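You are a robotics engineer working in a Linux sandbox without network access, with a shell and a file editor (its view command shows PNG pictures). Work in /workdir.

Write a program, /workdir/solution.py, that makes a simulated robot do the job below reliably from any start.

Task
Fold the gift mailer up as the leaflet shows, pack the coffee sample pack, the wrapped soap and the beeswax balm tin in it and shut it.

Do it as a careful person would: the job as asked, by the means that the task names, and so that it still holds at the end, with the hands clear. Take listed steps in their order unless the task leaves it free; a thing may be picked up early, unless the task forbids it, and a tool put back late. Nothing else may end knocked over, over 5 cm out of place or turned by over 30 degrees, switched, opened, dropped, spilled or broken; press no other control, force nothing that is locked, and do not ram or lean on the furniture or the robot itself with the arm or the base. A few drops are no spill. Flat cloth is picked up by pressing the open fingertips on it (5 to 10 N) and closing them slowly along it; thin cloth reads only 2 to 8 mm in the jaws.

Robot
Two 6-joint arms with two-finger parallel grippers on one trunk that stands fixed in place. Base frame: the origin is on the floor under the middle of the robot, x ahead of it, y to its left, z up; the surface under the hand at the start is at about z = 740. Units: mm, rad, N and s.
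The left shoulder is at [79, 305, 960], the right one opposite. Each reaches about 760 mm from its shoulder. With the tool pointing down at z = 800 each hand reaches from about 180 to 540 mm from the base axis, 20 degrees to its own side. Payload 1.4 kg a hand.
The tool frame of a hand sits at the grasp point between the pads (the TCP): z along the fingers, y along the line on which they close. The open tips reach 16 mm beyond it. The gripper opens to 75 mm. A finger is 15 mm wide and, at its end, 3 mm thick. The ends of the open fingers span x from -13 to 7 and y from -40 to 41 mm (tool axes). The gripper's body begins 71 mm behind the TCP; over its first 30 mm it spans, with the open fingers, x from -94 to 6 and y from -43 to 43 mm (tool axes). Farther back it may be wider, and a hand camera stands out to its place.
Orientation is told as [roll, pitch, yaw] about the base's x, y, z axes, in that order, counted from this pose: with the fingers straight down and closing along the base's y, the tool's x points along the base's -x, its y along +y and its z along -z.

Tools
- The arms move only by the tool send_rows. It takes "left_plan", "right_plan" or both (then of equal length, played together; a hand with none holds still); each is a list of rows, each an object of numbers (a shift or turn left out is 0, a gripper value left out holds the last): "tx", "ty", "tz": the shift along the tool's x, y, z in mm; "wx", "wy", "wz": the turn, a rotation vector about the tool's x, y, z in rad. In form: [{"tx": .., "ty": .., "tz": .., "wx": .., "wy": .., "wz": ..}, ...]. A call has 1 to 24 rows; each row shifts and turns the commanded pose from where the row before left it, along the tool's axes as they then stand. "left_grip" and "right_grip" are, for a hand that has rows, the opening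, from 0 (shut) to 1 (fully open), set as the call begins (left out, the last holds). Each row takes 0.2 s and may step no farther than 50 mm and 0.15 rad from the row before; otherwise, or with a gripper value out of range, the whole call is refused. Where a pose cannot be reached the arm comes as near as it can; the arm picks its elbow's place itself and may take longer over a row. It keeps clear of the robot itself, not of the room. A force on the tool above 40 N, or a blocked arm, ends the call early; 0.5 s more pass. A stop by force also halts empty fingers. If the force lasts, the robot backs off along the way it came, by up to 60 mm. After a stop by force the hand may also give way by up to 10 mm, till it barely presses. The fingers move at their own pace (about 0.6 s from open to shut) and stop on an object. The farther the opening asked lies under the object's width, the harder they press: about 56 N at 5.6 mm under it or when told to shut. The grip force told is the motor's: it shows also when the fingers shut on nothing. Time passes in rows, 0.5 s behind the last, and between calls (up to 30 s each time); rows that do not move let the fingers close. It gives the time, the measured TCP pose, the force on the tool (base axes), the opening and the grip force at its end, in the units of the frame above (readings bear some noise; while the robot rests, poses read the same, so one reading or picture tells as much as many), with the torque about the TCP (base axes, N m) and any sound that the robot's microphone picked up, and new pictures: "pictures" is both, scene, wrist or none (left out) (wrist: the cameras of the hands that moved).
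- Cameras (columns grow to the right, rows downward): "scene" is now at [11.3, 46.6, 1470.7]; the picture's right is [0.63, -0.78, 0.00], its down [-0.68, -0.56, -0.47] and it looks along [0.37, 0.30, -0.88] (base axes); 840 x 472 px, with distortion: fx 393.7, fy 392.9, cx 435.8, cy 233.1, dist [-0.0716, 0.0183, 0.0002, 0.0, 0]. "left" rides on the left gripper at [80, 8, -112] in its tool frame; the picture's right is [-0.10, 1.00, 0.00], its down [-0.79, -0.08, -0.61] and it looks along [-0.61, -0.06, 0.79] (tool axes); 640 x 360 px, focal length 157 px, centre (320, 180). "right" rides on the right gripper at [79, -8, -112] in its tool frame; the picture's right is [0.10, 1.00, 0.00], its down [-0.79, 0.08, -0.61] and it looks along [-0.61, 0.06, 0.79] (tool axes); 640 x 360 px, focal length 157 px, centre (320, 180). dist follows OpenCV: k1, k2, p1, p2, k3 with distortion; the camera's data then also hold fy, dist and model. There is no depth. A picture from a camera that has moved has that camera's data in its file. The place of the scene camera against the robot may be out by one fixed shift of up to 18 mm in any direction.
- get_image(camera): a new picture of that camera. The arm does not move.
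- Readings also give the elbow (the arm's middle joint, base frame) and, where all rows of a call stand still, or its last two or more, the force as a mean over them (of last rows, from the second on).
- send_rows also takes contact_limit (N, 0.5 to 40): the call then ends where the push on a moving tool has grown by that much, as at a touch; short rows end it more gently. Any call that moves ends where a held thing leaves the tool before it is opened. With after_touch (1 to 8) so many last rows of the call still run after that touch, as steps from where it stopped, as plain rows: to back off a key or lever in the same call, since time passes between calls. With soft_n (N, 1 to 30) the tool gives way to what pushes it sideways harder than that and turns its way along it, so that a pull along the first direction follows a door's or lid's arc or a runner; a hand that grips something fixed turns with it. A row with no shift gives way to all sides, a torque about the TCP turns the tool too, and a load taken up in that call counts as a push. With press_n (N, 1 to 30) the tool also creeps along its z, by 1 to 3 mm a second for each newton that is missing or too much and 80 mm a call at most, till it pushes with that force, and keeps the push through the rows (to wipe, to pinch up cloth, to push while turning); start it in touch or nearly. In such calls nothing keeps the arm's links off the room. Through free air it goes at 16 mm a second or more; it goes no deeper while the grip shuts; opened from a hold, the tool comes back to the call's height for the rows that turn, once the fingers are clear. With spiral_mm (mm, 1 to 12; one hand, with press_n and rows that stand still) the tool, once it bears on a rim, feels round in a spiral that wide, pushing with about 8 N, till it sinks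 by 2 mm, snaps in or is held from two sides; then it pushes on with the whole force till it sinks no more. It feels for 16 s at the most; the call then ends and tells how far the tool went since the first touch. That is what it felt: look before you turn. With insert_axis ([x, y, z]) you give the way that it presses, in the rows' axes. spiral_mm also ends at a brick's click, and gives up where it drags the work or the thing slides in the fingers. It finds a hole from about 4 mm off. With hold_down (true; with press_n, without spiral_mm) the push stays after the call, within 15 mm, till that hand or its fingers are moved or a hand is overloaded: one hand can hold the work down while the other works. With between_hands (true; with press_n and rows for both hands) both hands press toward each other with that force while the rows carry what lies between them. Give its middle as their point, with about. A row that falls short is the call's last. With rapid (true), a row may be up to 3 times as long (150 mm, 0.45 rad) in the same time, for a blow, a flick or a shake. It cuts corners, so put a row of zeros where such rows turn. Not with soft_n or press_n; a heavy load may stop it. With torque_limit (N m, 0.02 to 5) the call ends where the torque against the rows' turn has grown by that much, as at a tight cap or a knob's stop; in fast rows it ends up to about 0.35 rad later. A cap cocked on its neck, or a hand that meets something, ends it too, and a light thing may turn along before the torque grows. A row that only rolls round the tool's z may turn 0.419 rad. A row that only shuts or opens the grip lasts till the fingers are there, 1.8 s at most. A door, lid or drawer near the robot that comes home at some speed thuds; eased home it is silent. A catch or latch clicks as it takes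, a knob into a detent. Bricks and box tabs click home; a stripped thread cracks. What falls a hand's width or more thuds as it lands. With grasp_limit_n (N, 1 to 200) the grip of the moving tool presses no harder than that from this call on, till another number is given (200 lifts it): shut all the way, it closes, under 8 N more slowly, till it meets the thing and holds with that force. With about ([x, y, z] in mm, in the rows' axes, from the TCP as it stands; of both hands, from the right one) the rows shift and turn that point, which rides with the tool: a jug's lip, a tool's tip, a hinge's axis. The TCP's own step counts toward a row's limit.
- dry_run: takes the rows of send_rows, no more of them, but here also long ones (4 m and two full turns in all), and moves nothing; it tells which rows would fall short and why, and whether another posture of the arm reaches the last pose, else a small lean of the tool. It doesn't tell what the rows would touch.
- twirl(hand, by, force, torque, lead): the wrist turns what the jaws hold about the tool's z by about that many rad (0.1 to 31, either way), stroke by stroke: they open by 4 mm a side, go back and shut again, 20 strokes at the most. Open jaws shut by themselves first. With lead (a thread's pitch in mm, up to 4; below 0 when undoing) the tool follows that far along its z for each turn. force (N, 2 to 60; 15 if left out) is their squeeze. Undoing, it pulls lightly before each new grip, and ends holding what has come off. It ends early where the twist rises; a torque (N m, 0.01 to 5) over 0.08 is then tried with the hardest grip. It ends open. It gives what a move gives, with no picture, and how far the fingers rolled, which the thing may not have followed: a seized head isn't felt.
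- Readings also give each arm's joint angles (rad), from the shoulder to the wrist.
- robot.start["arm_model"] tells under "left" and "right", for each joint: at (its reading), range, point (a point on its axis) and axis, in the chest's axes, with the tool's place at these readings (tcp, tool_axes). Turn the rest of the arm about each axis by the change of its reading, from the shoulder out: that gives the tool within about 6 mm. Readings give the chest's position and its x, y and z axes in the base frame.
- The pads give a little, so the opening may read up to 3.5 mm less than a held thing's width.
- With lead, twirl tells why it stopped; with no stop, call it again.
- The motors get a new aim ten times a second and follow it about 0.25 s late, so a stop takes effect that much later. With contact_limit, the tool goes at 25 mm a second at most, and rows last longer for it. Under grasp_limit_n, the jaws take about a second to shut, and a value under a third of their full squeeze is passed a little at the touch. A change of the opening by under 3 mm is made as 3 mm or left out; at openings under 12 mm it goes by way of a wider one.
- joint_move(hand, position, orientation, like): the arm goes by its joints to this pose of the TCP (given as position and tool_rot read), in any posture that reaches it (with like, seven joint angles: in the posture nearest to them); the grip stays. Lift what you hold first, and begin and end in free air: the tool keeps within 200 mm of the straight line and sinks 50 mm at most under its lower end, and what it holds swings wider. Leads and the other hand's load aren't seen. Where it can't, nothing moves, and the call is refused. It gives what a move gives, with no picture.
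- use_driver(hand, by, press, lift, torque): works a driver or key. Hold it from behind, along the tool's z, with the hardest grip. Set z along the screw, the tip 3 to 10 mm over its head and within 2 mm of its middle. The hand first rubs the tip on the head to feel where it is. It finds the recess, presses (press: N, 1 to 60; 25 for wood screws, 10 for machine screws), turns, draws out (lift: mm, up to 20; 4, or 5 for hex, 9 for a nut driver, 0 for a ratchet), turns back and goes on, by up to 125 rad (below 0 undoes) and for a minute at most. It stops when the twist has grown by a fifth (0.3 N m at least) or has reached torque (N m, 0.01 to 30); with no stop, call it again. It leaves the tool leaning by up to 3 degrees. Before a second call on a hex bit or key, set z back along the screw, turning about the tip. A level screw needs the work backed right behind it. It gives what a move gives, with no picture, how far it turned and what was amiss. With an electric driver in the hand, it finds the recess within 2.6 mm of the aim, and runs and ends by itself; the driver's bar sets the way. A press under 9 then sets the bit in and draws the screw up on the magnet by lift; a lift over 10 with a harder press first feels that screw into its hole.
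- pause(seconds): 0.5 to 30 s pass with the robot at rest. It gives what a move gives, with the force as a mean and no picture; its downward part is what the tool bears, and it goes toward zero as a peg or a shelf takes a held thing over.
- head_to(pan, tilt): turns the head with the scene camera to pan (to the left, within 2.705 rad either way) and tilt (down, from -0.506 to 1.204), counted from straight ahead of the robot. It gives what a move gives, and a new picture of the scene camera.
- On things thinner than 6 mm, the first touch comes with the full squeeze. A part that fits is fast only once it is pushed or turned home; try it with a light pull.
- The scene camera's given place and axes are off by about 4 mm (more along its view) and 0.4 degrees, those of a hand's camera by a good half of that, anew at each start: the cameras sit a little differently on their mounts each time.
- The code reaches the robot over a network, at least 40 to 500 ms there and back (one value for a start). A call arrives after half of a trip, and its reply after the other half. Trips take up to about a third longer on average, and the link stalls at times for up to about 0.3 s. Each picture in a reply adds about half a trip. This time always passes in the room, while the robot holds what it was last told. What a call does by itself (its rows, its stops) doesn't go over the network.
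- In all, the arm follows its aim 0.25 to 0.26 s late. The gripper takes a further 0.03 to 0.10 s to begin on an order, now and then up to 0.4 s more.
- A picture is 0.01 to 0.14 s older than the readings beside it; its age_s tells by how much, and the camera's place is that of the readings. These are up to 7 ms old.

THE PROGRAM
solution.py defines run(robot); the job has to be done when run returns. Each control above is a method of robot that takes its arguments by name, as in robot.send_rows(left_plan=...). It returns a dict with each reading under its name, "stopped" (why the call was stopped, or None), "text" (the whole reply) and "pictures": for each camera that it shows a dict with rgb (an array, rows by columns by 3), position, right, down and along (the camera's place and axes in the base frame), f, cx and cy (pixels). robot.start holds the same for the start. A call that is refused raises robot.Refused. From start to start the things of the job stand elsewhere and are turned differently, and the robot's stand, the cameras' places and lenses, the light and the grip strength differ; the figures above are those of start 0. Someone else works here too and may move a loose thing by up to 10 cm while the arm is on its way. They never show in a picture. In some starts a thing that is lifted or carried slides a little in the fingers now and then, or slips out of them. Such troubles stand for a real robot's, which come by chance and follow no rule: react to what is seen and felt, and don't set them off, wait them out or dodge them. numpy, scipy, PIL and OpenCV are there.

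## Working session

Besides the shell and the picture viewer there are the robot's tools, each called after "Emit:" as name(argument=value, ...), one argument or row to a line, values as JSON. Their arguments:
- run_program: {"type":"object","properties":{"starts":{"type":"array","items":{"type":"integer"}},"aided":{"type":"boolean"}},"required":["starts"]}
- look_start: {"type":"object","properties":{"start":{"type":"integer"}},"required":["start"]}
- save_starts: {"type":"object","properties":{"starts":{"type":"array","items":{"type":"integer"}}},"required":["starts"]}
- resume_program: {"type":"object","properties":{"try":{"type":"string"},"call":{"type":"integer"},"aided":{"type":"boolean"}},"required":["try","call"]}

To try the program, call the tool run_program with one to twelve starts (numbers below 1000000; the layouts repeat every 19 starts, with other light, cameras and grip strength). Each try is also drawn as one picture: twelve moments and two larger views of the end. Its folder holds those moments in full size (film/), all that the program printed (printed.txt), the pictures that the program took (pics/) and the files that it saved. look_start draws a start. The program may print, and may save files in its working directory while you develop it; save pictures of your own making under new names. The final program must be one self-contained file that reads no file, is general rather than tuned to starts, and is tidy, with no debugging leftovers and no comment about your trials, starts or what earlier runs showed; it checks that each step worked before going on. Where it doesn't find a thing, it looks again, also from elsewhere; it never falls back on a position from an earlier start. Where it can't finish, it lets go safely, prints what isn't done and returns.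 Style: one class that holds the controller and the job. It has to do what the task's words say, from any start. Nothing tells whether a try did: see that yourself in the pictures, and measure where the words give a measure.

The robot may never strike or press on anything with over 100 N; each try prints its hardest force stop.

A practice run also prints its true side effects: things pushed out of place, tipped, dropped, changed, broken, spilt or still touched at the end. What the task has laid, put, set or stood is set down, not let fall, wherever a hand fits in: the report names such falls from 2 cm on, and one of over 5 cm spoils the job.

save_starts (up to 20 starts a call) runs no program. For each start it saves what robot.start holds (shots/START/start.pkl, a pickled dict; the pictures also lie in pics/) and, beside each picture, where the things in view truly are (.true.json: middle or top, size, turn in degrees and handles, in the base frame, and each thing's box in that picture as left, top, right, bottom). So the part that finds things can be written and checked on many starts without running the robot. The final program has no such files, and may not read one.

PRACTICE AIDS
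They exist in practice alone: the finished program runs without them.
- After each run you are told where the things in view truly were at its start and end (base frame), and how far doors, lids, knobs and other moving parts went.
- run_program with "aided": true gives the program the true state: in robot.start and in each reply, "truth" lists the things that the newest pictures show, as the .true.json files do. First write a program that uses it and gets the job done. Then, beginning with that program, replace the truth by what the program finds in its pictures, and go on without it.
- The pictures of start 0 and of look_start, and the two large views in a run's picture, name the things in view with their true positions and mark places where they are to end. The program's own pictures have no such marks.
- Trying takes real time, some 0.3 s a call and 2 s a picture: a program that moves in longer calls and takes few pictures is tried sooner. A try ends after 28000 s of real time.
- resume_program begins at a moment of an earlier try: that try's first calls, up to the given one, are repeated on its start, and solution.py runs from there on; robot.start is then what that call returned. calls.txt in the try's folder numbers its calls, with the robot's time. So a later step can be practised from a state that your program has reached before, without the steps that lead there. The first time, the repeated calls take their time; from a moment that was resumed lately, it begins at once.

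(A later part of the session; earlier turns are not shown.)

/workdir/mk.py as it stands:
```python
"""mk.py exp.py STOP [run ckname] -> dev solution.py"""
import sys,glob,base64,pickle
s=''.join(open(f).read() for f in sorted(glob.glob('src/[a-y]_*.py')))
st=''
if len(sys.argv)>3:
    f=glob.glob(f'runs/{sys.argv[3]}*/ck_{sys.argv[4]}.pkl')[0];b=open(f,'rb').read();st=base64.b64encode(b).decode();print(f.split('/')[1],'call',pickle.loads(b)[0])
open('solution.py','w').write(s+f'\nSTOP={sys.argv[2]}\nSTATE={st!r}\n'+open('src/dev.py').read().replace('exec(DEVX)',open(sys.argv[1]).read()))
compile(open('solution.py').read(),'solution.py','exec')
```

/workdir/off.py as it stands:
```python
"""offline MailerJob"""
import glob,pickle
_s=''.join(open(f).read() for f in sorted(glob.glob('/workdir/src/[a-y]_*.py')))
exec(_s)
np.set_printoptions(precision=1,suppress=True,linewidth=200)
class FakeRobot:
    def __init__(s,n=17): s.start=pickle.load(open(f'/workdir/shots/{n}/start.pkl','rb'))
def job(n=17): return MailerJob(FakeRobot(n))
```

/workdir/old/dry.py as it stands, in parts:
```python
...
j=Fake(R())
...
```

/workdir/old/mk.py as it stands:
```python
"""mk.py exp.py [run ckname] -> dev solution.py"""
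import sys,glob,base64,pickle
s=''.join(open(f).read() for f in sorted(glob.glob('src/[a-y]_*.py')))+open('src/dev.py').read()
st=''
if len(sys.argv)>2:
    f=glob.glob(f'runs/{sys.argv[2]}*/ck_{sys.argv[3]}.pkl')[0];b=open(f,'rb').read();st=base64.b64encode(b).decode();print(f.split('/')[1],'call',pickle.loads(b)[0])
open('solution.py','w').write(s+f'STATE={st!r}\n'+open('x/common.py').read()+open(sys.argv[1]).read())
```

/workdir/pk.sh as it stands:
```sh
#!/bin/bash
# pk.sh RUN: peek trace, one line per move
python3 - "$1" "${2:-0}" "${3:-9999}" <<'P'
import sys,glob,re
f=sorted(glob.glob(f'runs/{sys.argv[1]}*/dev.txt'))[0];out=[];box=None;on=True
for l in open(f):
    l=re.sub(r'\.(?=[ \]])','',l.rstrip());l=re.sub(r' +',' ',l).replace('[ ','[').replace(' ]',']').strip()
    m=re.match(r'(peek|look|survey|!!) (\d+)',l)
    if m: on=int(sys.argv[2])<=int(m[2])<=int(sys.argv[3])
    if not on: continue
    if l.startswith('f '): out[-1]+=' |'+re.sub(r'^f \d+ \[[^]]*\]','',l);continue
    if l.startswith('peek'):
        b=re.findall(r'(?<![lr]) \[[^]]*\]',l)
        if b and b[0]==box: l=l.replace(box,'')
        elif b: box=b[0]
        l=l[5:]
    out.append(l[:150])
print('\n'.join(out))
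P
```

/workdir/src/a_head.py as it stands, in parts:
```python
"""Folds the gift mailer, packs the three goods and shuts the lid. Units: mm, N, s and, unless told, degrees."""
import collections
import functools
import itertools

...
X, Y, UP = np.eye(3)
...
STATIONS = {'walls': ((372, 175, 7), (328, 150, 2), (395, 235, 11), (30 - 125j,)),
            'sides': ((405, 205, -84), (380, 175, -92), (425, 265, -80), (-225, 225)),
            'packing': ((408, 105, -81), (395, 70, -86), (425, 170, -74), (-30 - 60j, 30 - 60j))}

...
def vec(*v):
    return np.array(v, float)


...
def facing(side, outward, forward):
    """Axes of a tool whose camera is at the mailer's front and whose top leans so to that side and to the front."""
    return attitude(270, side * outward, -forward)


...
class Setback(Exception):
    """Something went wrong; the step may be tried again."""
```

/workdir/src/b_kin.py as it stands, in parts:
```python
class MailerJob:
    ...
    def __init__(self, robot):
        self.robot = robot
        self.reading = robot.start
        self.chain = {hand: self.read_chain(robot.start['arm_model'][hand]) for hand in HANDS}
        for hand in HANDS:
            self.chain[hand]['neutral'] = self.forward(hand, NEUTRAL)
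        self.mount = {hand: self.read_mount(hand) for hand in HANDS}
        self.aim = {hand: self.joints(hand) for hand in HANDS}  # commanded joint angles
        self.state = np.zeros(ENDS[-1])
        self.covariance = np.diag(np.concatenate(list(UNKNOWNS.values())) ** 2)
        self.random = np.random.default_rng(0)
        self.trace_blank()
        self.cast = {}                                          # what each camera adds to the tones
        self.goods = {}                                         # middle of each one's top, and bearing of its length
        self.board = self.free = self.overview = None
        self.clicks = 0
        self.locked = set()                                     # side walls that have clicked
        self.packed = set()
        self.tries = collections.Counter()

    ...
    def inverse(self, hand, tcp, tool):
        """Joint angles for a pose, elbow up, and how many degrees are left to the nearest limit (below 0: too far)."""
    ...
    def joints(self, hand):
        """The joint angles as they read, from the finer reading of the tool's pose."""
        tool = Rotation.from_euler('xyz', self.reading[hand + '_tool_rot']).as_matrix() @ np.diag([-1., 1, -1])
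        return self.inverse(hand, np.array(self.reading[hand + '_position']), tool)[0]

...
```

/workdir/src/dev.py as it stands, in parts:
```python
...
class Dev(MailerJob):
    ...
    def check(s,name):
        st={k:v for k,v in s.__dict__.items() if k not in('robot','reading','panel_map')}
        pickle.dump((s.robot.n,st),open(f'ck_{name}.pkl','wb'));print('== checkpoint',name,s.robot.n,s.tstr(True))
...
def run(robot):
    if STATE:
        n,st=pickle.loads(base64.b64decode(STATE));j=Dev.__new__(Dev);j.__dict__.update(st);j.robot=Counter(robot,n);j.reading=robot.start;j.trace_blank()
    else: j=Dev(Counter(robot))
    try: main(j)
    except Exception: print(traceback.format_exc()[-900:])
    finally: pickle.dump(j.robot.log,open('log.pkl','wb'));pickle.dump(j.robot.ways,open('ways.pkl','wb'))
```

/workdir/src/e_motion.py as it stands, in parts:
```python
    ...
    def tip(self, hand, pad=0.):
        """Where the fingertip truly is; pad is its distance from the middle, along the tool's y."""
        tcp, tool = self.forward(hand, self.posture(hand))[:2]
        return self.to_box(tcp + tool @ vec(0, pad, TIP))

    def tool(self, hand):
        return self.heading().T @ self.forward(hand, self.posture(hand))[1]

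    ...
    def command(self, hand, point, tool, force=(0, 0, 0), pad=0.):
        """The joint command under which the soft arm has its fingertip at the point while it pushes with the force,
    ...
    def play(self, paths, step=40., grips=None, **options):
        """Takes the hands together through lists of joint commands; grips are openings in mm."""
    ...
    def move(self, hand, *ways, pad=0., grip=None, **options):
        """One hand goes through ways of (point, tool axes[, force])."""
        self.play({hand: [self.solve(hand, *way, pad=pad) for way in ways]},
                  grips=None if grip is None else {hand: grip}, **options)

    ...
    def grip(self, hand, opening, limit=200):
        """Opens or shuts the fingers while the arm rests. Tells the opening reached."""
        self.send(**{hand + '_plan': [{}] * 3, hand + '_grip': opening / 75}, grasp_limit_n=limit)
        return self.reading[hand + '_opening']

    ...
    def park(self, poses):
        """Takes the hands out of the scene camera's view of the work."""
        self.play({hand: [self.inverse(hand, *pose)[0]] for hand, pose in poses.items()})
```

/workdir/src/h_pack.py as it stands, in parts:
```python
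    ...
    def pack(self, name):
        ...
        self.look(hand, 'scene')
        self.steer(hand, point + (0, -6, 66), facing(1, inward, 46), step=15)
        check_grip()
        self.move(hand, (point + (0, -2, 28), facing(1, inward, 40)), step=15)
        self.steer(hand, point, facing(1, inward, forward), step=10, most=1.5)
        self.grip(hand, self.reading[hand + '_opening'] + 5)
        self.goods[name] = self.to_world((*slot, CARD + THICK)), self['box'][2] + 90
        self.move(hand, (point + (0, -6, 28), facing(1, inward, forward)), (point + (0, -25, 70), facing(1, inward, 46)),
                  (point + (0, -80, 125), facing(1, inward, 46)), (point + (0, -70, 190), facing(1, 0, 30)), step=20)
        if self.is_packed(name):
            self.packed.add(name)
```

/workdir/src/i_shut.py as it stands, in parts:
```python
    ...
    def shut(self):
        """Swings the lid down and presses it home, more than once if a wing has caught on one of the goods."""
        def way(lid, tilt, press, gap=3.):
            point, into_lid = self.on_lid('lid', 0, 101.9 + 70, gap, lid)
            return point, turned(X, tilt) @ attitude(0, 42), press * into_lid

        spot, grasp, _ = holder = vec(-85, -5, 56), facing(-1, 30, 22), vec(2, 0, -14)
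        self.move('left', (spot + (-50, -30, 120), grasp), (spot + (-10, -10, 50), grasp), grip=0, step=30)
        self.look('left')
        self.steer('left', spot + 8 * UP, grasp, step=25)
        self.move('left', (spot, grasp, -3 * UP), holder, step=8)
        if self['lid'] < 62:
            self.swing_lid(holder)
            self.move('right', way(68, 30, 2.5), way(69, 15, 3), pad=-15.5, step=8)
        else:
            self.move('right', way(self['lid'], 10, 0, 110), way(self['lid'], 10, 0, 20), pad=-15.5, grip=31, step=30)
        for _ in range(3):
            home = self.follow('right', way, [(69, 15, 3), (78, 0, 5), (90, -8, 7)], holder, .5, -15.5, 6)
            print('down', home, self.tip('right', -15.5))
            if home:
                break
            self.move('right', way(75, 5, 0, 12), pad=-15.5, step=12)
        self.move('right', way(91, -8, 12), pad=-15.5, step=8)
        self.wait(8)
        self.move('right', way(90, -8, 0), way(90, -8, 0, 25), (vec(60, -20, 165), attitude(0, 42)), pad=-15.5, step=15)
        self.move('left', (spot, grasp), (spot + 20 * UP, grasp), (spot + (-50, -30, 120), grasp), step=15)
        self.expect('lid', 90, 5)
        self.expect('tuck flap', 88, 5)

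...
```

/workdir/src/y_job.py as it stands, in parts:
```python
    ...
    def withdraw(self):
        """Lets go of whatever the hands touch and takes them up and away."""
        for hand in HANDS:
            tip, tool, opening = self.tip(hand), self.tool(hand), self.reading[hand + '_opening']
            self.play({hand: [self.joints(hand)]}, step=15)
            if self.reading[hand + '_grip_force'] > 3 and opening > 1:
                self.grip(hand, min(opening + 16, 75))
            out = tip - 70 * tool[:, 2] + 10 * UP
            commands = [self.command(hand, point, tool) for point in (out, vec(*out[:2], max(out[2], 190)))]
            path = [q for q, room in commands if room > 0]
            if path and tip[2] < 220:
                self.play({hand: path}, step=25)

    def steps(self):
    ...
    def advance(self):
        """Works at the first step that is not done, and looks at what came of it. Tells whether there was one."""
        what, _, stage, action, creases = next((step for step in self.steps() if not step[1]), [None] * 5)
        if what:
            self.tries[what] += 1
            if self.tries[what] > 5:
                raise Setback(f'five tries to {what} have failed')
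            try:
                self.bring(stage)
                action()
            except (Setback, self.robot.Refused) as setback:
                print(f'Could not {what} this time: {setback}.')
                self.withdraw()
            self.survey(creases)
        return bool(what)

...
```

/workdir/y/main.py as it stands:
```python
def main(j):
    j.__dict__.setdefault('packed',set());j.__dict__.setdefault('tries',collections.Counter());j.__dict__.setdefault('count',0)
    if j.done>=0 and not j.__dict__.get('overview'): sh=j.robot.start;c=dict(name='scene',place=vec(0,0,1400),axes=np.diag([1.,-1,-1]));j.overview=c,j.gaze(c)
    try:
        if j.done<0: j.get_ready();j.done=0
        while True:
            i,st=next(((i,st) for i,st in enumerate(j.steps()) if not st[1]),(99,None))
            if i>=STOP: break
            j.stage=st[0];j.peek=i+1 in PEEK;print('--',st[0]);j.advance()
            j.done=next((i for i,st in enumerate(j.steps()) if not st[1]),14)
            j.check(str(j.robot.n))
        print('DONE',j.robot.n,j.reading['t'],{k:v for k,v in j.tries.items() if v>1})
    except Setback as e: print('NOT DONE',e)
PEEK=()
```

```bash
cd /workdir && cat > sub.py <<'E'
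def sub(f,a,b):
    f='src/'+f if not f.startswith(('y/','src/')) else f
    s=open(f).read();assert a in s,(f,a);open(f,'w').write(s.replace(a,b,1))
E
python - <<'E'
from sub import sub
sub('a_head.py',"((405, 205, -84), (380, 175, -92), (425, 265, -80)","((408, 185, -86), (395, 150, -90), (420, 265, -82)")
sub('a_head.py',"((408, 105, -81), (395, 70, -86), (425, 170, -74)","((412, 90, -84), (400, 65, -87), (422, 170, -80)")
sub('a_head.py',"import collections\n","import collections\nimport contextlib\n")
sub('h_pack.py',"(point + (0, -70, 190), facing(1, 0, 30))","(vec(40, -70, 195), facing(1, 0, 30))")
sub('y_job.py',"""            tip, tool, opening = self.tip(hand), self.tool(hand), self.reading[hand + '_opening']
            self.play({hand: [self.joints(hand)]}, step=15)
            if self.reading[hand + '_grip_force'] > 3 and opening > 1:
                self.grip(hand, min(opening + 16, 75))
            out = tip - 70 * tool[:, 2] + 10 * UP
            commands = [self.command(hand, point, tool) for point in (out, vec(*out[:2], max(out[2], 190)))]
            path = [q for q, room in commands if room > 0]
            if path and tip[2] < 220:
                self.play({hand: path}, step=25)
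""","""            tip, tool, opening = self.tip(hand), self.tool(hand), self.reading[hand + '_opening']
            out = tip - 70 * tool[:, 2] + 10 * UP
            with contextlib.suppress(*self.troubles):
                self.play({hand: [self.joints(hand)]}, step=15)
                if self.reading[hand + '_grip_force'] > 3 and opening > 1:
                    self.grip(hand, min(opening + 16, 75))
                for point in (out, vec(*out[:2], max(out[2], 190))) * bool(tip[2] < 220):
                    self.move(hand, (point, tool), step=25)
""")
sub('y_job.py',"except (Setback, self.robot.Refused) as setback:","except self.troubles as setback:")
sub('y_job.py',"except (Setback, self.robot.Refused) as setback:","except self.troubles as setback:")
sub('b_kin.py',"        self.reading = robot.start\n","        self.troubles = Setback, robot.Refused\n        self.reading = robot.start\n")
sub('e_motion.py',"""        self.play({hand: [self.inverse(hand, *pose)[0]] for hand, pose in poses.items()})""","""        for _ in range(3):
            try:
                return self.play({hand: [self.inverse(hand, *pose)[0]] for hand, pose in poses.items()})
            except self.troubles:
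                self.withdraw()
        raise Setback('the arms do not get out of the way')""")
sub('src/dev.py',"if k not in('robot','reading','panel_map')","if k not in('robot','reading','panel_map','troubles')")
sub('src/dev.py',"j.reading=robot.start;","j.reading=robot.start;j.troubles=Setback,robot.Refused;")
E
grep -n "class FakeRobot" -A8 off.py; python dry.py | tail -22;  python mk.py y/x.py 3 095_start5 13
```

```text
6:class FakeRobot:
7-    def __init__(s,n=17): s.start=pickle.load(open(f'/workdir/shots/{n}/start.pkl','rb'))
8-def job(n=17): return MailerJob(FakeRobot(n))
095_start5 call 524Traceback (most recent call last):
  File "/workdir/dry.py", line 47, in <module>
    j=rehearse();rep={}
  File "/workdir/dry.py", line 28, in rehearse
    j=Dry(n);T=layout(n);j.goods={g:(vec(*T[g]['centre'][:2],765),T[g]['yaw']+90*('cof' in g)) for g in GOODS};last=None
  File "/workdir/dry.py", line 5, in __init__
    MailerJob.__init__(s,FakeRobot(n));s.ways=[];s.last={};s.stage='';s.reading=dict(s.reading);s.q={h:s.inverse(h,*WATCHING[h])[0] for h in HANDS};s.paths=[];s.open={h:75 for h in HANDS}
    ~~~~~~~~~~~~~~~~~~^^^^^^^^^^^^^^^^
  File "<string>", line 208, in __init__
AttributeError: 'FakeRobot' object has no attribute 'Refused'
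```

```bash
cd /workdir && sed -i 's/^class FakeRobot:/class FakeRobot:\n    Refused=KeyError/' off.py && python dry.py | tail -14;  python mk.py y/x.py 3 095_start5 13
```

```text
prise up the front wall
prise up the tuck flap
raise the walls (7, 'left', array([ 28., 219.,  10.]))
fold in the right ears
fold in the left ears
roll the left side wall (4, 'left', array([-86., -60., 101.]))
roll the right side wall (3, 'left', array([-150.,   60.,  172.])) (7, 'left', array([-142.,   49.,  168.])) (7, 'left', array([-142.,   43.,  168.]))
pack the coffee sample pack (3, 'right', array([-43., -74., 135.]))
pack the wrapped soap (6, 'right', array([ 50., -72., 135.]))
pack the beeswax balm tin (1, 'right', array([  6., -82., 132.]))
fold in the right wing
crease the tuck flap
fold in the left wing (9, 'left', array([-178.,   68.,  138.]))
shut the lid
095_start5 call 524
```

Emit:
resume_program(
  try="095_start5",
  call=524,
  aided=true,
)

```text
start 5: the program ran to its end; ended at 1015 s after 99 calls; force stops 0; side effects: none; picture: runs/101_start5/film.png
truly, at the start (base frame, mm): gift mailer middle [506.0, 123.0, 741.0], turned -73.0 degrees; coffee sample pack middle [518.0, -233.0, 756.0], turned -87.0 degrees; gift mailer inside top [509.0, 124.0, 743.0], turned -73.0 degrees; wrapped soap middle [431.0, -237.0, 756.0], turned -87.0 degrees; beeswax balm tin middle [358.0, -241.0, 756.0], turned -87.0 degrees; goods board middle [443.0, -237.0, 744.0], turned -87.0 degrees; gift mailer front wall middle [433.0, 101.0, 741.0], turned to 0.0 degrees (shut 90.0, open 0.0); gift mailer left front ear middle [404.0, 203.0, 741.0], turned to -0.0 degrees (shut 90.0, open 0.0); gift mailer right front ear middle [465.0, 0.0, 741.0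], turned to -0.0 degrees (shut 90.0, open 0.0); gift mailer left outer wall middle [473.0, 233.0, 741.0], turned to -0.0 degrees (shut 90.0, open 0.0); gift mailer right outer wall middle [538.0, 13.0, 741.0], turned to -0.0 degrees (shut 90.0, open 0.0); gift mailer right inner wall middle [555.0, -44.0, 741.0], turned to 0.0 degrees (shut 90.0, open 0.0); gift mailer left wall top middle [464.0, 262.0, 741.0], turned to -0.0 degrees (shut 90.0, open 0.0); gift mailer right wall top middle [547.0, -16.0, 741.0], turned to -0.0 degrees (shut 90.0, open 0.0); gift mailer left inner wall middle [456.0, 289.0, 741.0], turned to -0.0 degrees (shut 90.0, open 0.0); gift mailer back wall middle [578.0, 145.0, 741.0], turned to -0.0 degrees (shut 90.0, open 0.0)
truly, at the end (base frame, mm): gift mailer inside top [392.0, 111.0, 743.0], turned -83.0 degrees; gift mailer right wall top middle [399.0, 26.0, 795.0], turned to 83.3 degrees (shut 90.0, open 0.0); gift mailer right lid wing middle [399.0, 34.0, 773.0], turned to 88.8 degrees (shut 90.0, open 0.0); gift mailer right outer wall middle [399.0, 23.0, 768.0], turned to 89.5 degrees (shut 90.0, open 0.0); gift mailer right inner wall middle [398.0, 30.0, 770.0], turned to 95.8 degrees (shut 90.0, open 0.0); gift mailer lid middle [388.0, 110.0, 792.0], turned to 91.5 degrees (shut 90.0, open 0.0); gift mailer front wall middle [339.0, 104.0, 768.0], turned to 89.2 degrees (shut 90.0, open 0.0); gift mailer tuck flap middle [342.0, 104.0, 767.0], turned to 88.0 degrees (shut 90.0, open 0.0); goods board middle [443.0, -237.0, 744.0], turned -87.0 degrees; gift mailer left wall top middle [377.0, 195.0, 795.0], turned to 81.1 degrees (shut 90.0, open 0.0); gift mailer left outer wall middle [376.0, 198.0, 768.0], turned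 to 89.5 degrees (shut 90.0, open 0.0); gift mailer left inner wall middle [377.0, 191.0, 770.0], turned to 98.0 degrees (shut 90.0, open 0.0); checked napkin middle [627.0, 621.0, 765.0], its own corners [[596.0, 624.0, 741.0], [656.0, 548.0, 745.0], [702.0, 624.0, 779.0], [538.0, 653.0, 742.0]], 20% lying open
truly, parts that move: gift mailer front wall turns from 90 (shut) to 0 (open) degrees: 0 at the start, 0 to 90.3 on the way, 89.2 at the end; gift mailer left front ear turns from 90 (shut) to 0 (open) degrees: -0 at the start, -0 to -0 on the way, -0 at the end; gift mailer right front ear turns from 90 (shut) to 0 (open) degrees: -0 at the start, -0 to -0 on the way, -0 at the end; gift mailer left outer wall turns from 90 (shut) to 0 (open) degrees: -0 at the start, -0 to 90.5 on the way, 89.5 at the end; gift mailer right outer wall turns from 90 (shut) to 0 (open) degrees: -0 at the start, -0 to 89.5 on the way, 89.5 at the end; gift mailer right inner wall turns from 90 (shut) to 0 (open) degrees: 0 at the start, 0 to 95.9 on the way, 95.8 at the end; gift mailer left wall top turns from 90 (shut) to 0 (open) degrees: -0 at the start, -0 to 81.1 on the way, 81.1 at the end; gift mailer right wall top turns from 90 (shut) to 0 (open) degrees: -0 at the start, -0 to 83.3 on the way, 83.3 at the end
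```

```bash
cd /workdir && ./pk.sh 101 | cut -c1-130 | sed 's/low=90//; s/lwt=8[0-9]//; s/liw=9[0-9]//; s/row=90//; s/rwt=8[0-9]//; s/riw=9[0-9]//' | tail -26
```

```text
575 r [1 -19 99] l [-88 -10 53] fw=90 bw=91 l=46 tf=116 llw=94    rlw=88   | [-1 1 3] [0 0.4 -3.8]
577 r [1 -23 92] l [-87 -12 53] fw=90 bw=91 l=52 tf=115 llw=94    rlw=88   | [-1 0 1] [-0.2 1.2 -3.5
579 r [2 -25 86] l [-87 -11 53] fw=90 bw=91 l=56 tf=115 llw=94    rlw=88   | [-2 -1 -1] [-0.4 1.8 -3
581 r [2 -27 81] l [-87 -11 53] fw=90 bw=91 l=60 tf=115 llw=94    rlw=88   | [-2 -2 -1] [-0.7 2.1 -3
583 r [2 -30 74] l [-87 -11 53] fw=90 l=66 tf=113 llw=94    rlw=88    | [-2 -0 1] [-1 2.5 -3.8
!! 584 ['stopped in row 4 (right hand): the held thing left the tool; the commanded pose is now the measured one']
586 r [5 -39 72] [388 111 -83] fw=90 l=76 tf=101 llw=94    rlw=88   
588 r [5 -41 71] l [-87 -10 53] fw=90 l=78 tf=100 llw=94    rlw=88    | [-5 8 5] [0 -1.1 -4.1]
590 r [5 -40 72] l [-87 -10 53] fw=90 l=78 tf=100 llw=95    rlw=88    | [-5 4 -8] [-1.2 0.7 -6
592 r [5 -40 72] l [-87 -10 53] fw=90 l=78 tf=99 llw=95    rlw=88    | [-5 5 -7] [-1.2 0.4 -7.
594 r [5 -41 72] l [-87 -10 53] fw=90 l=78 tf=99 llw=96    rlw=88    | [-5 5 -7] [-1.2 0.3 -8.
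596 r [5 -41 72] l [-87 -10 53] fw=90 l=79 tf=99 llw=96    rlw=88    | [-5 5 -8] [-1.3 0.2 -9.
598 r [5 -41 71] l [-87 -11 53] fw=90 l=79 tf=99 llw=97    rlw=88    | [-5 5 -7] [-1.3 0.1 -10
600 r [5 -41 71] l [-87 -10 53] fw=90 l=79 tf=99 llw=97    rlw=88    | [-5 5 -8] [-1.3 0 -11.9
602 r [5 -41 71] l [-87 -10 53] fw=90 l=79 tf=99 llw=98    rlw=88    | [-5 5 -7] [-1.3 -0.1 -1
604 r [5 -41 70] l [-87 -10 53] fw=90 l=79 tf=99 llw=98    rlw=88    | [-5 5 -7] [-1.3 -0.1 -1
606 r [5 -41 70] l [-87 -10 53] fw=90 l=79 tf=99 llw=99    rlw=88    | [-5 5 -8] [-1.3 -0.1 -1
down False [5.3 -25.8 68.3]
608 r [4 -38 75] fw=90 l=79 tf=99 llw=94    rlw=88   
610 r [8 -46 64] l [-87 -10 53] fw=90 l=85 tf=94 llw=94    rlw=89    | [-8 14 13] [0 -1.1 -4.1
612 r [10 -44 57] l [-87 -11 53] fw=89 l=92 tf=88 llw=94    rlw=89    | [-10 7 4] [-1.2 1 -7.3
down True [9.9 -28.3 54.5]
614 r [11 -44 56] fw=89 l=92 tf=88 llw=94    rlw=89   
617 r [60 -39 159] fw=89 bw=91 l=92 tf=88 llw=94    rlw=89  
619 l [-136 -38 171] [388 110 -83] fw=89 l=92 tf=88 llw=94    rlw=89   
survey 623 0.96 fw=89 l=92 tf=88(85)  (88)  rlw=89(85)   
```

```bash
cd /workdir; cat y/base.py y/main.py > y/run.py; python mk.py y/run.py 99
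```

```text
(no output)
```

Emit:
run_program(
  starts=[7,9,10,12,13,14],
  aided=true,
)

```text
start 7: the program ran to its end; ended at 959 s after 633 calls; force stops 0; side effects: none; picture: runs/102_start7/film.png
truly, at the start (base frame, mm): gift mailer middle [397.0, 146.0, 741.0], turned -27.0 degrees; coffee sample pack middle [616.0, -164.0, 756.0], turned -118.0 degrees; gift mailer inside top [398.0, 149.0, 743.0], turned -27.0 degrees; wrapped soap middle [539.0, -123.0, 756.0], turned -118.0 degrees; beeswax balm tin middle [475.0, -89.0, 756.0], turned -118.0 degrees; gift mailer left front ear middle [269.0, 127.0, 741.0], turned to -0.0 degrees (shut 90.0, open 0.0); gift mailer front wall middle [363.0, 78.0, 741.0], turned to 0.0 degrees (shut 90.0, open 0.0); gift mailer left outer wall middle [294.0, 197.0, 741.0], turned to -0.0 degrees (shut 90.0, open 0.0); gift mailer left wall top middle [267.0, 211.0, 741.0], turned to -0.0 degrees (shut 90.0, open 0.0); gift mailer left inner wall middle [241.0, 224.0, 741.0], turned to -0.0 degrees (shut 90.0, open 0.0); gift mailer left back ear middle [335.0, 259.0, 741.0], turned to 0.0 degrees (shut 90.0, open 0.0); gift mailer back wall middle [431.0, 213.0, 741.0], turned to -0.0 degrees (shut 90.0, open 0.0); gift mailer right front ear middle [458.0, 32.0, 741.0], turned to -0.0 degrees (shut 90.0, open 0.0); gift mailer right outer wall middle [499.0, 94.0, 741.0], turned to -0.0 degrees (shut 90.0, open 0.0); gift mailer left lid wing middle [378.0, 323.0, 741.0], turned to 0.0 degrees (shut 90.0, open 0.0); gift mailer lid middle [464.0, 279.0, 741.0], turned to -0.0 degrees (shut 90.0, open 0.0)
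truly, at the end (base frame, mm): gift mailer right wall top middle [429.0, 19.0, 795.0], turned to 83.7 degrees (shut 90.0, open 0.0); gift mailer right lid wing middle [429.0, 27.0, 773.0], turned to 90.8 degrees (shut 90.0, open 0.0); gift mailer right outer wall middle [429.0, 15.0, 768.0], turned to 89.5 degrees (shut 90.0, open 0.0); gift mailer right inner wall middle [429.0, 23.0, 770.0], turned to 95.5 degrees (shut 90.0, open 0.0); gift mailer lid middle [424.0, 104.0, 792.0], turned to 91.2 degrees (shut 90.0, open 0.0); gift mailer front wall middle [375.0, 101.0, 768.0], turned to 89.2 degrees (shut 90.0, open 0.0); gift mailer back wall middle [472.0, 107.0, 768.0], turned to 91.3 degrees (shut 90.0, open 0.0); goods board middle [549.0, -129.0, 744.0], turned -118.0 degrees; gift mailer left wall top middle [419.0, 189.0, 795.0], turned to 87.8 degrees (shut 90.0, open 0.0); gift mailer left outer wall middle [418.0, 192.0, 768.0], turned to 89.5 degrees (shut 90.0, open 0.0); gift mailer left inner wall middle [419.0, 185.0, 769.0], turned to 91.4 degrees (shut 90.0, open 0.0); yellow t-shirt middle [637.0, -335.0, 773.0], its own corners (two of the hem, then the upper outer ends) [[640.0, -401.0, 741.0], [642.0, -345.0, 741.0], [735.0, -307.0, 741.0], [559.0, -393.0, 746.0]], the middle of its top edge [643.0, -253.0, 742.0], 20% lying open; checked napkin middle [627.0, 721.0, 765.0], its own corners [[596.0, 724.0, 741.0], [656.0, 648.0, 745.0], [702.0, 724.0, 779.0], [538.0, 753.0, 742.0]], 20% lying open
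truly, parts that move: gift mailer left front ear turns from 90 (shut) to 0 (open) degrees: -0 at the start, -12.7 to 157.3 on the way, 89.4 at the end; gift mailer front wall turns from 90 (shut) to 0 (open) degrees: 0 at the start, 0 to 142.5 on the way, 89.2 at the end; gift mailer left outer wall turns from 90 (shut) to 0 (open) degrees: -0 at the start, -0 to 90.5 on the way, 89.5 at the end; gift mailer left wall top turns from 90 (shut) to 0 (open) degrees: -0 at the start, -0 to 95.8 on the way, 87.8 at the end; gift mailer left inner wall turns from 90 (shut) to 0 (open) degrees: -0 at the start, -0 to 109.7 on the way, 91.4 at the end; gift mailer left back ear turns from 90 (shut) to 0 (open) degrees: 0 at the start, -1.4 to 148.6 on the way, 89.4 at the end; gift mailer back wall turns from 90 (shut) to 0 (open) degrees: -0 at the start, -0 to 135.9 on the way, 91.3 at the end; gift mailer right front ear turns from 90 (shut) to 0 (open) degrees: -0 at the start, -12.7 to 153.8 on the way, 89.4 at the end
Could not pack the wrapped soap this time: the wrapped soap is not in the fingers.
DONE 633 958.0 {'pack the wrapped soap': 2}

start 9: the program ran to its end; ended at 1281 s after 672 calls; force stops 0; side effects: none; picture: runs/102_start9/film.png
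truly, at the start (base frame, mm): gift mailer middle [406.0, 116.0, 741.0], turned -103.0 degrees; coffee sample pack middle [467.0, -207.0, 756.0], turned -117.0 degrees; gift mailer inside top [410.0, 115.0, 743.0], turned -103.0 degrees; wrapped soap middle [390.0, -167.0, 756.0], turned -117.0 degrees; beeswax balm tin middle [325.0, -134.0, 756.0], turned -117.0 degrees; goods board middle [400.0, -173.0, 744.0], turned -117.0 degrees; gift mailer right inner wall middle [368.0, -54.0, 741.0], turned to 0.0 degrees (shut 90.0, open 0.0); gift mailer right wall top middle [374.0, -26.0, 741.0], turned to -0.0 degrees (shut 90.0, open 0.0); gift mailer right outer wall middle [381.0, 4.0, 741.0], turned to -0.0 degrees (shut 90.0, open 0.0); gift mailer right front ear middle [310.0, 29.0, 741.0], turned to -0.0 degrees (shut 90.0, open 0.0); gift mailer front wall middle [332.0, 132.0, 741.0], turned to 0.0 degrees (shut 90.0, open 0.0); gift mailer right back ear middle [455.0, -4.0, 741.0], turned to 0.0 degrees (shut 90.0, open 0.0); gift mailer left front ear middle [357.0, 235.0, 741.0], turned to -0.0 degrees (shut 90.0, open 0.0); gift mailer right lid wing middle [531.0, -11.0, 741.0], turned to 0.0 degrees (shut 90.0, open 0.0); gift mailer back wall middle [480.0, 99.0, 741.0], turned to -0.0 degrees (shut 90.0, open 0.0); gift mailer left outer wall middle [431.0, 228.0, 741.0], turned to -0.0 degrees (shut 90.0, open 0.0)
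truly, at the end (base frame, mm): gift mailer inside top [406.0, 89.0, 743.0], turned -88.0 degrees; gift mailer right wall top middle [405.0, 3.0, 795.0], turned to 82.8 degrees (shut 90.0, open 0.0); gift mailer right lid wing middle [406.0, 11.0, 773.0], turned to 88.8 degrees (shut 90.0, open 0.0); gift mailer right outer wall middle [405.0, 0.0, 768.0], turned to 89.5 degrees (shut 90.0, open 0.0); gift mailer right inner wall middle [405.0, 7.0, 770.0], turned to 96.3 degrees (shut 90.0, open 0.0); gift mailer lid middle [402.0, 88.0, 792.0], turned to 91.4 degrees (shut 90.0, open 0.0); goods board middle [400.0, -173.0, 744.0], turned -117.0 degrees; gift mailer front wall middle [352.0, 87.0, 768.0], turned to 89.2 degrees (shut 90.0, open 0.0); gift mailer back wall middle [450.0, 90.0, 768.0], turned to 91.3 degrees (shut 90.0, open 0.0); gift mailer left wall top middle [399.0, 174.0, 794.0], turned to 94.0 degrees (shut 90.0, open 0.0); gift mailer left inner wall middle [399.0, 170.0, 768.0], turned to 85.2 degrees (shut 90.0, open 0.0); gift mailer left outer wall middle [399.0, 177.0, 768.0], turned to 89.5 degrees (shut 90.0, open 0.0); checked napkin middle [527.0, 671.0, 765.0], its own corners [[496.0, 674.0, 741.0], [556.0, 598.0, 745.0], [602.0, 674.0, 779.0], [438.0, 703.0, 742.0]], 20% lying open; yellow t-shirt middle [537.0, -385.0, 773.0], its own corners (two of the hem, then the upper outer ends) [[540.0, -451.0, 741.0], [542.0, -395.0, 741.0], [635.0, -357.0, 741.0], [459.0, -443.0, 746.0]], the middle of its top edge [543.0, -303.0, 742.0], 20% lying open; mailer leaflet middle [759.0, 90.0, 873.0], turned -107.0 degrees
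truly, parts that move: gift mailer right inner wall turns from 90 (shut) to 0 (open) degrees: 0 at the start, 0 to 108.6 on the way, 96.3 at the end; gift mailer right wall top turns from 90 (shut) to 0 (open) degrees: -0 at the start, -0 to 98.9 on the way, 82.8 at the end; gift mailer right outer wall turns from 90 (shut) to 0 (open) degrees: -0 at the start, -0 to 90.5 on the way, 89.5 at the end; gift mailer right front ear turns from 90 (shut) to 0 (open) degrees: -0 at the start, -9.7 to 156.1 on the way, 89.4 at the end; gift mailer front wall turns from 90 (shut) to 0 (open) degrees: 0 at the start, 0 to 141.1 on the way, 89.2 at the end; gift mailer right back ear turns from 90 (shut) to 0 (open) degrees: 0 at the start, -4.3 to 140.9 on the way, 89.4 at the end; gift mailer left front ear turns from 90 (shut) to 0 (open) degrees: -0 at the start, -9.7 to 152.7 on the way, 89.4 at the end; gift mailer right lid wing turns from 90 (shut) to 0 (open) degrees: 0 at the start, -1.1 to 142.4 on the way, 88.8 at the end
DONE 672 1279.2 {'fold in the right wing': 2}

start 10: the program ran to its end; ended at 1160 s after 659 calls; force stops 2, the hardest at 42 N; side effects: none; picture: runs/102_start10/film.png
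truly, at the start (base frame, mm): gift mailer middle [358.0, 258.0, 741.0], turned -100.0 degrees; coffee sample pack middle [421.0, -87.0, 756.0], turned 103.0 degrees; gift mailer inside top [362.0, 257.0, 743.0], turned -100.0 degrees; wrapped soap middle [506.0, -68.0, 756.0], turned 103.0 degrees; beeswax balm tin middle [577.0, -52.0, 756.0], turned 103.0 degrees; gift mailer right outer wall middle [339.0, 145.0, 741.0], turned to -0.0 degrees (shut 90.0, open 0.0); gift mailer front wall middle [284.0, 271.0, 741.0], turned to 0.0 degrees (shut 90.0, open 0.0); gift mailer right front ear middle [267.0, 166.0, 741.0], turned to -0.0 degrees (shut 90.0, open 0.0); gift mailer right wall top middle [334.0, 115.0, 741.0], turned to -0.0 degrees (shut 90.0, open 0.0); gift mailer back wall middle [433.0, 245.0, 741.0], turned to -0.0 degrees (shut 90.0, open 0.0); gift mailer right back ear middle [413.0, 141.0, 741.0], turned to 0.0 degrees (shut 90.0, open 0.0); gift mailer right inner wall middle [329.0, 87.0, 741.0], turned to 0.0 degrees (shut 90.0, open 0.0); gift mailer left front ear middle [303.0, 375.0, 741.0], turned to -0.0 degrees (shut 90.0, open 0.0); gift mailer left outer wall middle [378.0, 371.0, 741.0], turned to -0.0 degrees (shut 90.0, open 0.0); gift mailer lid middle [506.0, 233.0, 741.0], turned to -0.0 degrees (shut 90.0, open 0.0); gift mailer right lid wing middle [490.0, 138.0, 741.0], turned to 0.0 degrees (shut 90.0, open 0.0)
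truly, at the end (base frame, mm): gift mailer inside top [403.0, 111.0, 743.0], turned -82.0 degrees; gift mailer right wall top middle [410.0, 26.0, 795.0], turned to 84.3 degrees (shut 90.0, open 0.0); gift mailer right lid wing middle [410.0, 34.0, 773.0], turned to 88.8 degrees (shut 90.0, open 0.0); gift mailer right outer wall middle [411.0, 23.0, 768.0], turned to 89.5 degrees (shut 90.0, open 0.0); gift mailer right inner wall middle [410.0, 30.0, 769.0], turned to 94.9 degrees (shut 90.0, open 0.0); gift mailer lid middle [399.0, 110.0, 792.0], turned to 91.4 degrees (shut 90.0, open 0.0); goods board middle [494.0, -71.0, 744.0], turned 103.0 degrees; gift mailer front wall middle [350.0, 104.0, 768.0], turned to 89.2 degrees (shut 90.0, open 0.0); gift mailer left wall top middle [387.0, 195.0, 795.0], turned to 82.5 degrees (shut 90.0, open 0.0); gift mailer left outer wall middle [387.0, 198.0, 768.0], turned to 89.5 degrees (shut 90.0, open 0.0); gift mailer left inner wall middle [388.0, 191.0, 770.0], turned to 96.7 degrees (shut 90.0, open 0.0); yellow t-shirt middle [587.0, -285.0, 772.0], its own corners (two of the hem, then the upper outer ends) [[590.0, -351.0, 741.0], [592.0, -295.0, 741.0], [685.0, -257.0, 741.0], [509.0, -343.0, 746.0]], the middle of its top edge [593.0, -203.0, 742.0], 20% lying open
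truly, parts that move: gift mailer right outer wall turns from 90 (shut) to 0 (open) degrees: -0 at the start, -0 to 90.5 on the way, 89.5 at the end; gift mailer front wall turns from 90 (shut) to 0 (open) degrees: 0 at the start, 0 to 140.4 on the way, 89.2 at the end; gift mailer right front ear turns from 90 (shut) to 0 (open) degrees: -0 at the start, -8.2 to 153 on the way, 89.4 at the end; gift mailer right wall top turns from 90 (shut) to 0 (open) degrees: -0 at the start, -0 to 98.9 on the way, 84.3 at the end; gift mailer back wall turns from 90 (shut) to 0 (open) degrees: -0 at the start, -0 to 138.7 on the way, 91.3 at the end; gift mailer right back ear turns from 90 (shut) to 0 (open) degrees: 0 at the start, -5.9 to 140.5 on the way, 89.4 at the end; gift mailer right inner wall turns from 90 (shut) to 0 (open) degrees: 0 at the start, 0 to 107.8 on the way, 94.9 at the end; gift mailer left front ear turns from 90 (shut) to 0 (open) degrees: -0 at the start, -8.2 to 156.1 on the way, 89.4 at the end
Could not prise up the front wall this time: an arm was stopped.
DONE 659 1158.8 {'prise up the front wall': 3}

start 12: the program ran to its end; ended at 951 s after 630 calls; force stops 0; side effects: none; picture: runs/102_start12/film.png
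truly, at the start (base frame, mm): gift mailer middle [329.0, 52.0, 741.0], turned -40.0 degrees; coffee sample pack middle [513.0, -255.0, 756.0], turned -101.0 degrees; gift mailer inside top [332.0, 55.0, 743.0], turned -40.0 degrees; wrapped soap middle [428.0, -239.0, 756.0], turned -101.0 degrees; beeswax balm tin middle [356.0, -225.0, 756.0], turned -101.0 degrees; gift mailer front wall middle [281.0, -5.0, 741.0], turned to 0.0 degrees (shut 90.0, open 0.0); gift mailer left front ear middle [200.0, 64.0, 741.0], turned to -0.0 degrees (shut 90.0, open 0.0); gift mailer left outer wall middle [241.0, 126.0, 741.0], turned to -0.0 degrees (shut 90.0, open 0.0); gift mailer left wall top middle [218.0, 146.0, 741.0], turned to -0.0 degrees (shut 90.0, open 0.0); gift mailer back wall middle [378.0, 110.0, 741.0], turned to -0.0 degrees (shut 90.0, open 0.0); gift mailer left back ear middle [296.0, 177.0, 741.0], turned to 0.0 degrees (shut 90.0, open 0.0); gift mailer left inner wall middle [196.0, 164.0, 741.0], turned to -0.0 degrees (shut 90.0, open 0.0); gift mailer right front ear middle [362.0, -73.0, 741.0], turned to -0.0 degrees (shut 90.0, open 0.0); gift mailer right outer wall middle [417.0, -22.0, 741.0], turned to -0.0 degrees (shut 90.0, open 0.0); gift mailer right back ear middle [458.0, 40.0, 741.0], turned to 0.0 degrees (shut 90.0, open 0.0); gift mailer lid middle [426.0, 166.0, 741.0], turned to -0.0 degrees (shut 90.0, open 0.0)
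truly, at the end (base frame, mm): gift mailer inside top [411.0, 84.0, 743.0], turned -86.0 degrees; gift mailer right wall top middle [413.0, -1.0, 795.0], turned to 83.5 degrees (shut 90.0, open 0.0); gift mailer right lid wing middle [413.0, 7.0, 773.0], turned to 88.8 degrees (shut 90.0, open 0.0); gift mailer right outer wall middle [413.0, -5.0, 768.0], turned to 89.5 degrees (shut 90.0, open 0.0); gift mailer right inner wall middle [413.0, 2.0, 770.0], turned to 95.7 degrees (shut 90.0, open 0.0); gift mailer lid middle [407.0, 84.0, 792.0], turned to 91.4 degrees (shut 90.0, open 0.0); gift mailer front wall middle [357.0, 80.0, 768.0], turned to 89.2 degrees (shut 90.0, open 0.0); gift mailer back wall middle [455.0, 87.0, 768.0], turned to 91.3 degrees (shut 90.0, open 0.0); gift mailer left wall top middle [400.0, 169.0, 794.0], turned to 93.5 degrees (shut 90.0, open 0.0); goods board middle [440.0, -241.0, 744.0], turned -101.0 degrees; gift mailer left inner wall middle [401.0, 165.0, 768.0], turned to 85.8 degrees (shut 90.0, open 0.0); gift mailer left outer wall middle [400.0, 172.0, 768.0], turned to 89.5 degrees (shut 90.0, open 0.0); checked napkin middle [525.0, 622.0, 762.0], its own corners [[497.0, 625.0, 741.0], [554.0, 547.0, 748.0], [594.0, 634.0, 784.0], [437.0, 653.0, 742.0]], 19% lying open; mailer leaflet middle [746.0, 83.0, 873.0], turned -83.0 degrees
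truly, parts that move: gift mailer front wall turns from 90 (shut) to 0 (open) degrees: 0 at the start, 0 to 140.6 on the way, 89.2 at the end; gift mailer left front ear turns from 90 (shut) to 0 (open) degrees: -0 at the start, -8.7 to 155.3 on the way, 89.4 at the end; gift mailer left outer wall turns from 90 (shut) to 0 (open) degrees: -0 at the start, -0 to 90.5 on the way, 89.5 at the end; gift mailer left wall top turns from 90 (shut) to 0 (open) degrees: -0 at the start, -0 to 97.4 on the way, 93.5 at the end; gift mailer back wall turns from 90 (shut) to 0 (open) degrees: -0 at the start, -0 to 138.4 on the way, 91.3 at the end; gift mailer left back ear turns from 90 (shut) to 0 (open) degrees: 0 at the start, -0.9 to 146.7 on the way, 89.4 at the end; gift mailer left inner wall turns from 90 (shut) to 0 (open) degrees: -0 at the start, -0 to 109.4 on the way, 85.8 at the end; gift mailer right front ear turns from 90 (shut) to 0 (open) degrees: -0 at the start, -8.7 to 146.8 on the way, 89.4 at the end
DONE 630 950.8 {'prise up the front wall': 2}

start 13: the program ran to its end; ended at 1057 s after 628 calls; force stops 0; side effects: none; picture: runs/102_start13/film.png
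truly, at the start (base frame, mm): gift mailer middle [391.0, 23.0, 741.0], turned -49.0 degrees; coffee sample pack middle [307.0, -287.0, 756.0], turned 91.0 degrees; gift mailer inside top [394.0, 25.0, 743.0], turned -49.0 degrees; wrapped soap middle [394.0, -285.0, 756.0], turned 91.0 degrees; beeswax balm tin middle [467.0, -283.0, 756.0], turned 91.0 degrees; gift mailer left front ear middle [266.0, 54.0, 741.0], turned to -0.0 degrees (shut 90.0, open 0.0); gift mailer front wall middle [335.0, -27.0, 741.0], turned to 0.0 degrees (shut 90.0, open 0.0); goods board middle [382.0, -285.0, 744.0], turned 91.0 degrees; gift mailer left outer wall middle [316.0, 109.0, 741.0], turned to -0.0 degrees (shut 90.0, open 0.0); gift mailer left wall top middle [296.0, 132.0, 741.0], turned to -0.0 degrees (shut 90.0, open 0.0); gift mailer left inner wall middle [277.0, 154.0, 741.0], turned to -0.0 degrees (shut 90.0, open 0.0); gift mailer right front ear middle [405.0, -106.0, 741.0], turned to -0.0 degrees (shut 90.0, open 0.0); gift mailer left back ear middle [378.0, 151.0, 741.0], turned to 0.0 degrees (shut 90.0, open 0.0); gift mailer back wall middle [449.0, 72.0, 741.0], turned to -0.0 degrees (shut 90.0, open 0.0); gift mailer right outer wall middle [467.0, -64.0, 741.0], turned to -0.0 degrees (shut 90.0, open 0.0); gift mailer right wall top middle [487.0, -86.0, 741.0], turned to -0.0 degrees (shut 90.0, open 0.0)
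truly, at the end (base frame, mm): gift mailer right wall top middle [418.0, 7.0, 795.0], turned to 80.3 degrees (shut 90.0, open 0.0); gift mailer right lid wing middle [418.0, 15.0, 773.0], turned to 88.8 degrees (shut 90.0, open 0.0); gift mailer right outer wall middle [418.0, 4.0, 768.0], turned to 89.5 degrees (shut 90.0, open 0.0); gift mailer right inner wall middle [417.0, 11.0, 770.0], turned to 98.8 degrees (shut 90.0, open 0.0); gift mailer lid middle [411.0, 92.0, 792.0], turned to 91.4 degrees (shut 90.0, open 0.0); gift mailer front wall middle [362.0, 88.0, 768.0], turned to 89.2 degrees (shut 90.0, open 0.0); gift mailer back wall middle [459.0, 96.0, 768.0], turned to 91.3 degrees (shut 90.0, open 0.0); gift mailer left wall top middle [404.0, 177.0, 794.0], turned to 95.0 degrees (shut 90.0, open 0.0); goods board middle [382.0, -285.0, 744.0], turned 91.0 degrees; gift mailer left inner wall middle [404.0, 173.0, 768.0], turned to 84.2 degrees (shut 90.0, open 0.0); gift mailer left outer wall middle [404.0, 180.0, 768.0], turned to 89.5 degrees (shut 90.0, open 0.0); checked napkin middle [577.0, 571.0, 765.0], its own corners [[546.0, 574.0, 741.0], [606.0, 498.0, 745.0], [652.0, 574.0, 779.0], [488.0, 603.0, 742.0]], 20% lying open
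truly, parts that move: gift mailer left front ear turns from 90 (shut) to 0 (open) degrees: -0 at the start, -9.5 to 151.2 on the way, 89.4 at the end; gift mailer front wall turns from 90 (shut) to 0 (open) degrees: 0 at the start, 0 to 141 on the way, 89.2 at the end; gift mailer left outer wall turns from 90 (shut) to 0 (open) degrees: -0 at the start, -0 to 90.5 on the way, 89.5 at the end; gift mailer left wall top turns from 90 (shut) to 0 (open) degrees: -0 at the start, -0 to 97.8 on the way, 95 at the end; gift mailer left inner wall turns from 90 (shut) to 0 (open) degrees: -0 at the start, -0 to 108.3 on the way, 84.2 at the end; gift mailer right front ear turns from 90 (shut) to 0 (open) degrees: -0 at the start, -9.5 to 150.5 on the way, 89.4 at the end; gift mailer left back ear turns from 90 (shut) to 0 (open) degrees: 0 at the start, -0.9 to 143.8 on the way, 89.4 at the end; gift mailer back wall turns from 90 (shut) to 0 (open) degrees: -0 at the start, -0 to 138.5 on the way, 91.3 at the end
Could not pack the wrapped soap this time: the wrapped soap has been moved.
DONE 628 1055.8 {'pack the wrapped soap': 2}

start 14: the program ran to its end; ended at 1157 s after 650 calls; force stops 0; side effects: none; picture: runs/102_start14/film.png
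truly, at the start (base frame, mm): gift mailer middle [331.0, 241.0, 741.0], turned -49.0 degrees; coffee sample pack middle [441.0, -227.0, 756.0], turned -120.0 degrees; gift mailer inside top [334.0, 244.0, 743.0], turned -49.0 degrees; wrapped soap middle [365.0, -183.0, 756.0], turned -120.0 degrees; beeswax balm tin middle [302.0, -147.0, 756.0], turned -120.0 degrees; gift mailer right outer wall middle [405.0, 154.0, 741.0], turned to -0.0 degrees (shut 90.0, open 0.0); gift mailer right front ear middle [343.0, 113.0, 741.0], turned to -0.0 degrees (shut 90.0, open 0.0); gift mailer front wall middle [274.0, 193.0, 741.0], turned to 0.0 degrees (shut 90.0, open 0.0); gift mailer right wall top middle [425.0, 131.0, 741.0], turned to -0.0 degrees (shut 90.0, open 0.0); gift mailer right back ear middle [456.0, 209.0, 741.0], turned to 0.0 degrees (shut 90.0, open 0.0); gift mailer back wall middle [388.0, 291.0, 741.0], turned to -0.0 degrees (shut 90.0, open 0.0); gift mailer right inner wall middle [444.0, 109.0, 741.0], turned to 0.0 degrees (shut 90.0, open 0.0); gift mailer left front ear middle [206.0, 274.0, 741.0], turned to -0.0 degrees (shut 90.0, open 0.0); gift mailer left outer wall middle [256.0, 329.0, 741.0], turned to -0.0 degrees (shut 90.0, open 0.0); gift mailer right lid wing middle [507.0, 266.0, 741.0], turned to 0.0 degrees (shut 90.0, open 0.0); gift mailer lid middle [444.0, 339.0, 741.0], turned to -0.0 degrees (shut 90.0, open 0.0)
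truly, at the end (base frame, mm): gift mailer right wall top middle [426.0, 3.0, 795.0], turned to 83.4 degrees (shut 90.0, open 0.0); gift mailer right lid wing middle [426.0, 11.0, 773.0], turned to 88.8 degrees (shut 90.0, open 0.0); gift mailer right outer wall middle [427.0, 0.0, 768.0], turned to 89.5 degrees (shut 90.0, open 0.0); gift mailer right inner wall middle [426.0, 7.0, 770.0], turned to 95.7 degrees (shut 90.0, open 0.0); gift mailer lid middle [416.0, 87.0, 792.0], turned to 91.4 degrees (shut 90.0, open 0.0); goods board middle [376.0, -189.0, 744.0], turned -120.0 degrees; gift mailer front wall middle [366.0, 81.0, 768.0], turned to 89.2 degrees (shut 90.0, open 0.0); gift mailer back wall middle [463.0, 94.0, 768.0], turned to 91.3 degrees (shut 90.0, open 0.0); gift mailer left wall top middle [404.0, 172.0, 794.0], turned to 95.0 degrees (shut 90.0, open 0.0); gift mailer left inner wall middle [405.0, 168.0, 768.0], turned to 84.2 degrees (shut 90.0, open 0.0); gift mailer left outer wall middle [404.0, 175.0, 768.0], turned to 89.5 degrees (shut 90.0, open 0.0); checked napkin middle [527.0, 671.0, 765.0], its own corners [[496.0, 674.0, 741.0], [556.0, 598.0, 745.0], [602.0, 674.0, 779.0], [438.0, 703.0, 742.0]], 20% lying open; yellow t-shirt middle [537.0, -385.0, 773.0], its own corners (two of the hem, then the upper outer ends) [[540.0, -451.0, 741.0], [542.0, -395.0, 741.0], [635.0, -357.0, 741.0], [459.0, -443.0, 746.0]], the middle of its top edge [543.0, -303.0, 742.0], 20% lying open; mailer leaflet middle [757.0, 72.0, 873.0], turned -84.0 degrees
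truly, parts that move: gift mailer right outer wall turns from 90 (shut) to 0 (open) degrees: -0 at the start, -0 to 90.5 on the way, 89.5 at the end; gift mailer right front ear turns from 90 (shut) to 0 (open) degrees: -0 at the start, -7.2 to 150 on the way, 89.4 at the end; gift mailer front wall turns from 90 (shut) to 0 (open) degrees: 0 at the start, 0 to 139.9 on the way, 89.2 at the end; gift mailer right wall top turns from 90 (shut) to 0 (open) degrees: -0 at the start, -0 to 98.9 on the way, 83.4 at the end; gift mailer right back ear turns from 90 (shut) to 0 (open) degrees: 0 at the start, -3.3 to 142.1 on the way, 89.4 at the end; gift mailer back wall turns from 90 (shut) to 0 (open) degrees: -0 at the start, -0 to 136.9 on the way, 91.3 at the end; gift mailer right inner wall turns from 90 (shut) to 0 (open) degrees: 0 at the start, 0 to 108.1 on the way, 95.7 at the end; gift mailer left front ear turns from 90 (shut) to 0 (open) degrees: -0 at the start, -7.2 to 149.8 on the way, 89.4 at the end
DONE 650 1155.7 {'crease the tuck flap': 2}
```

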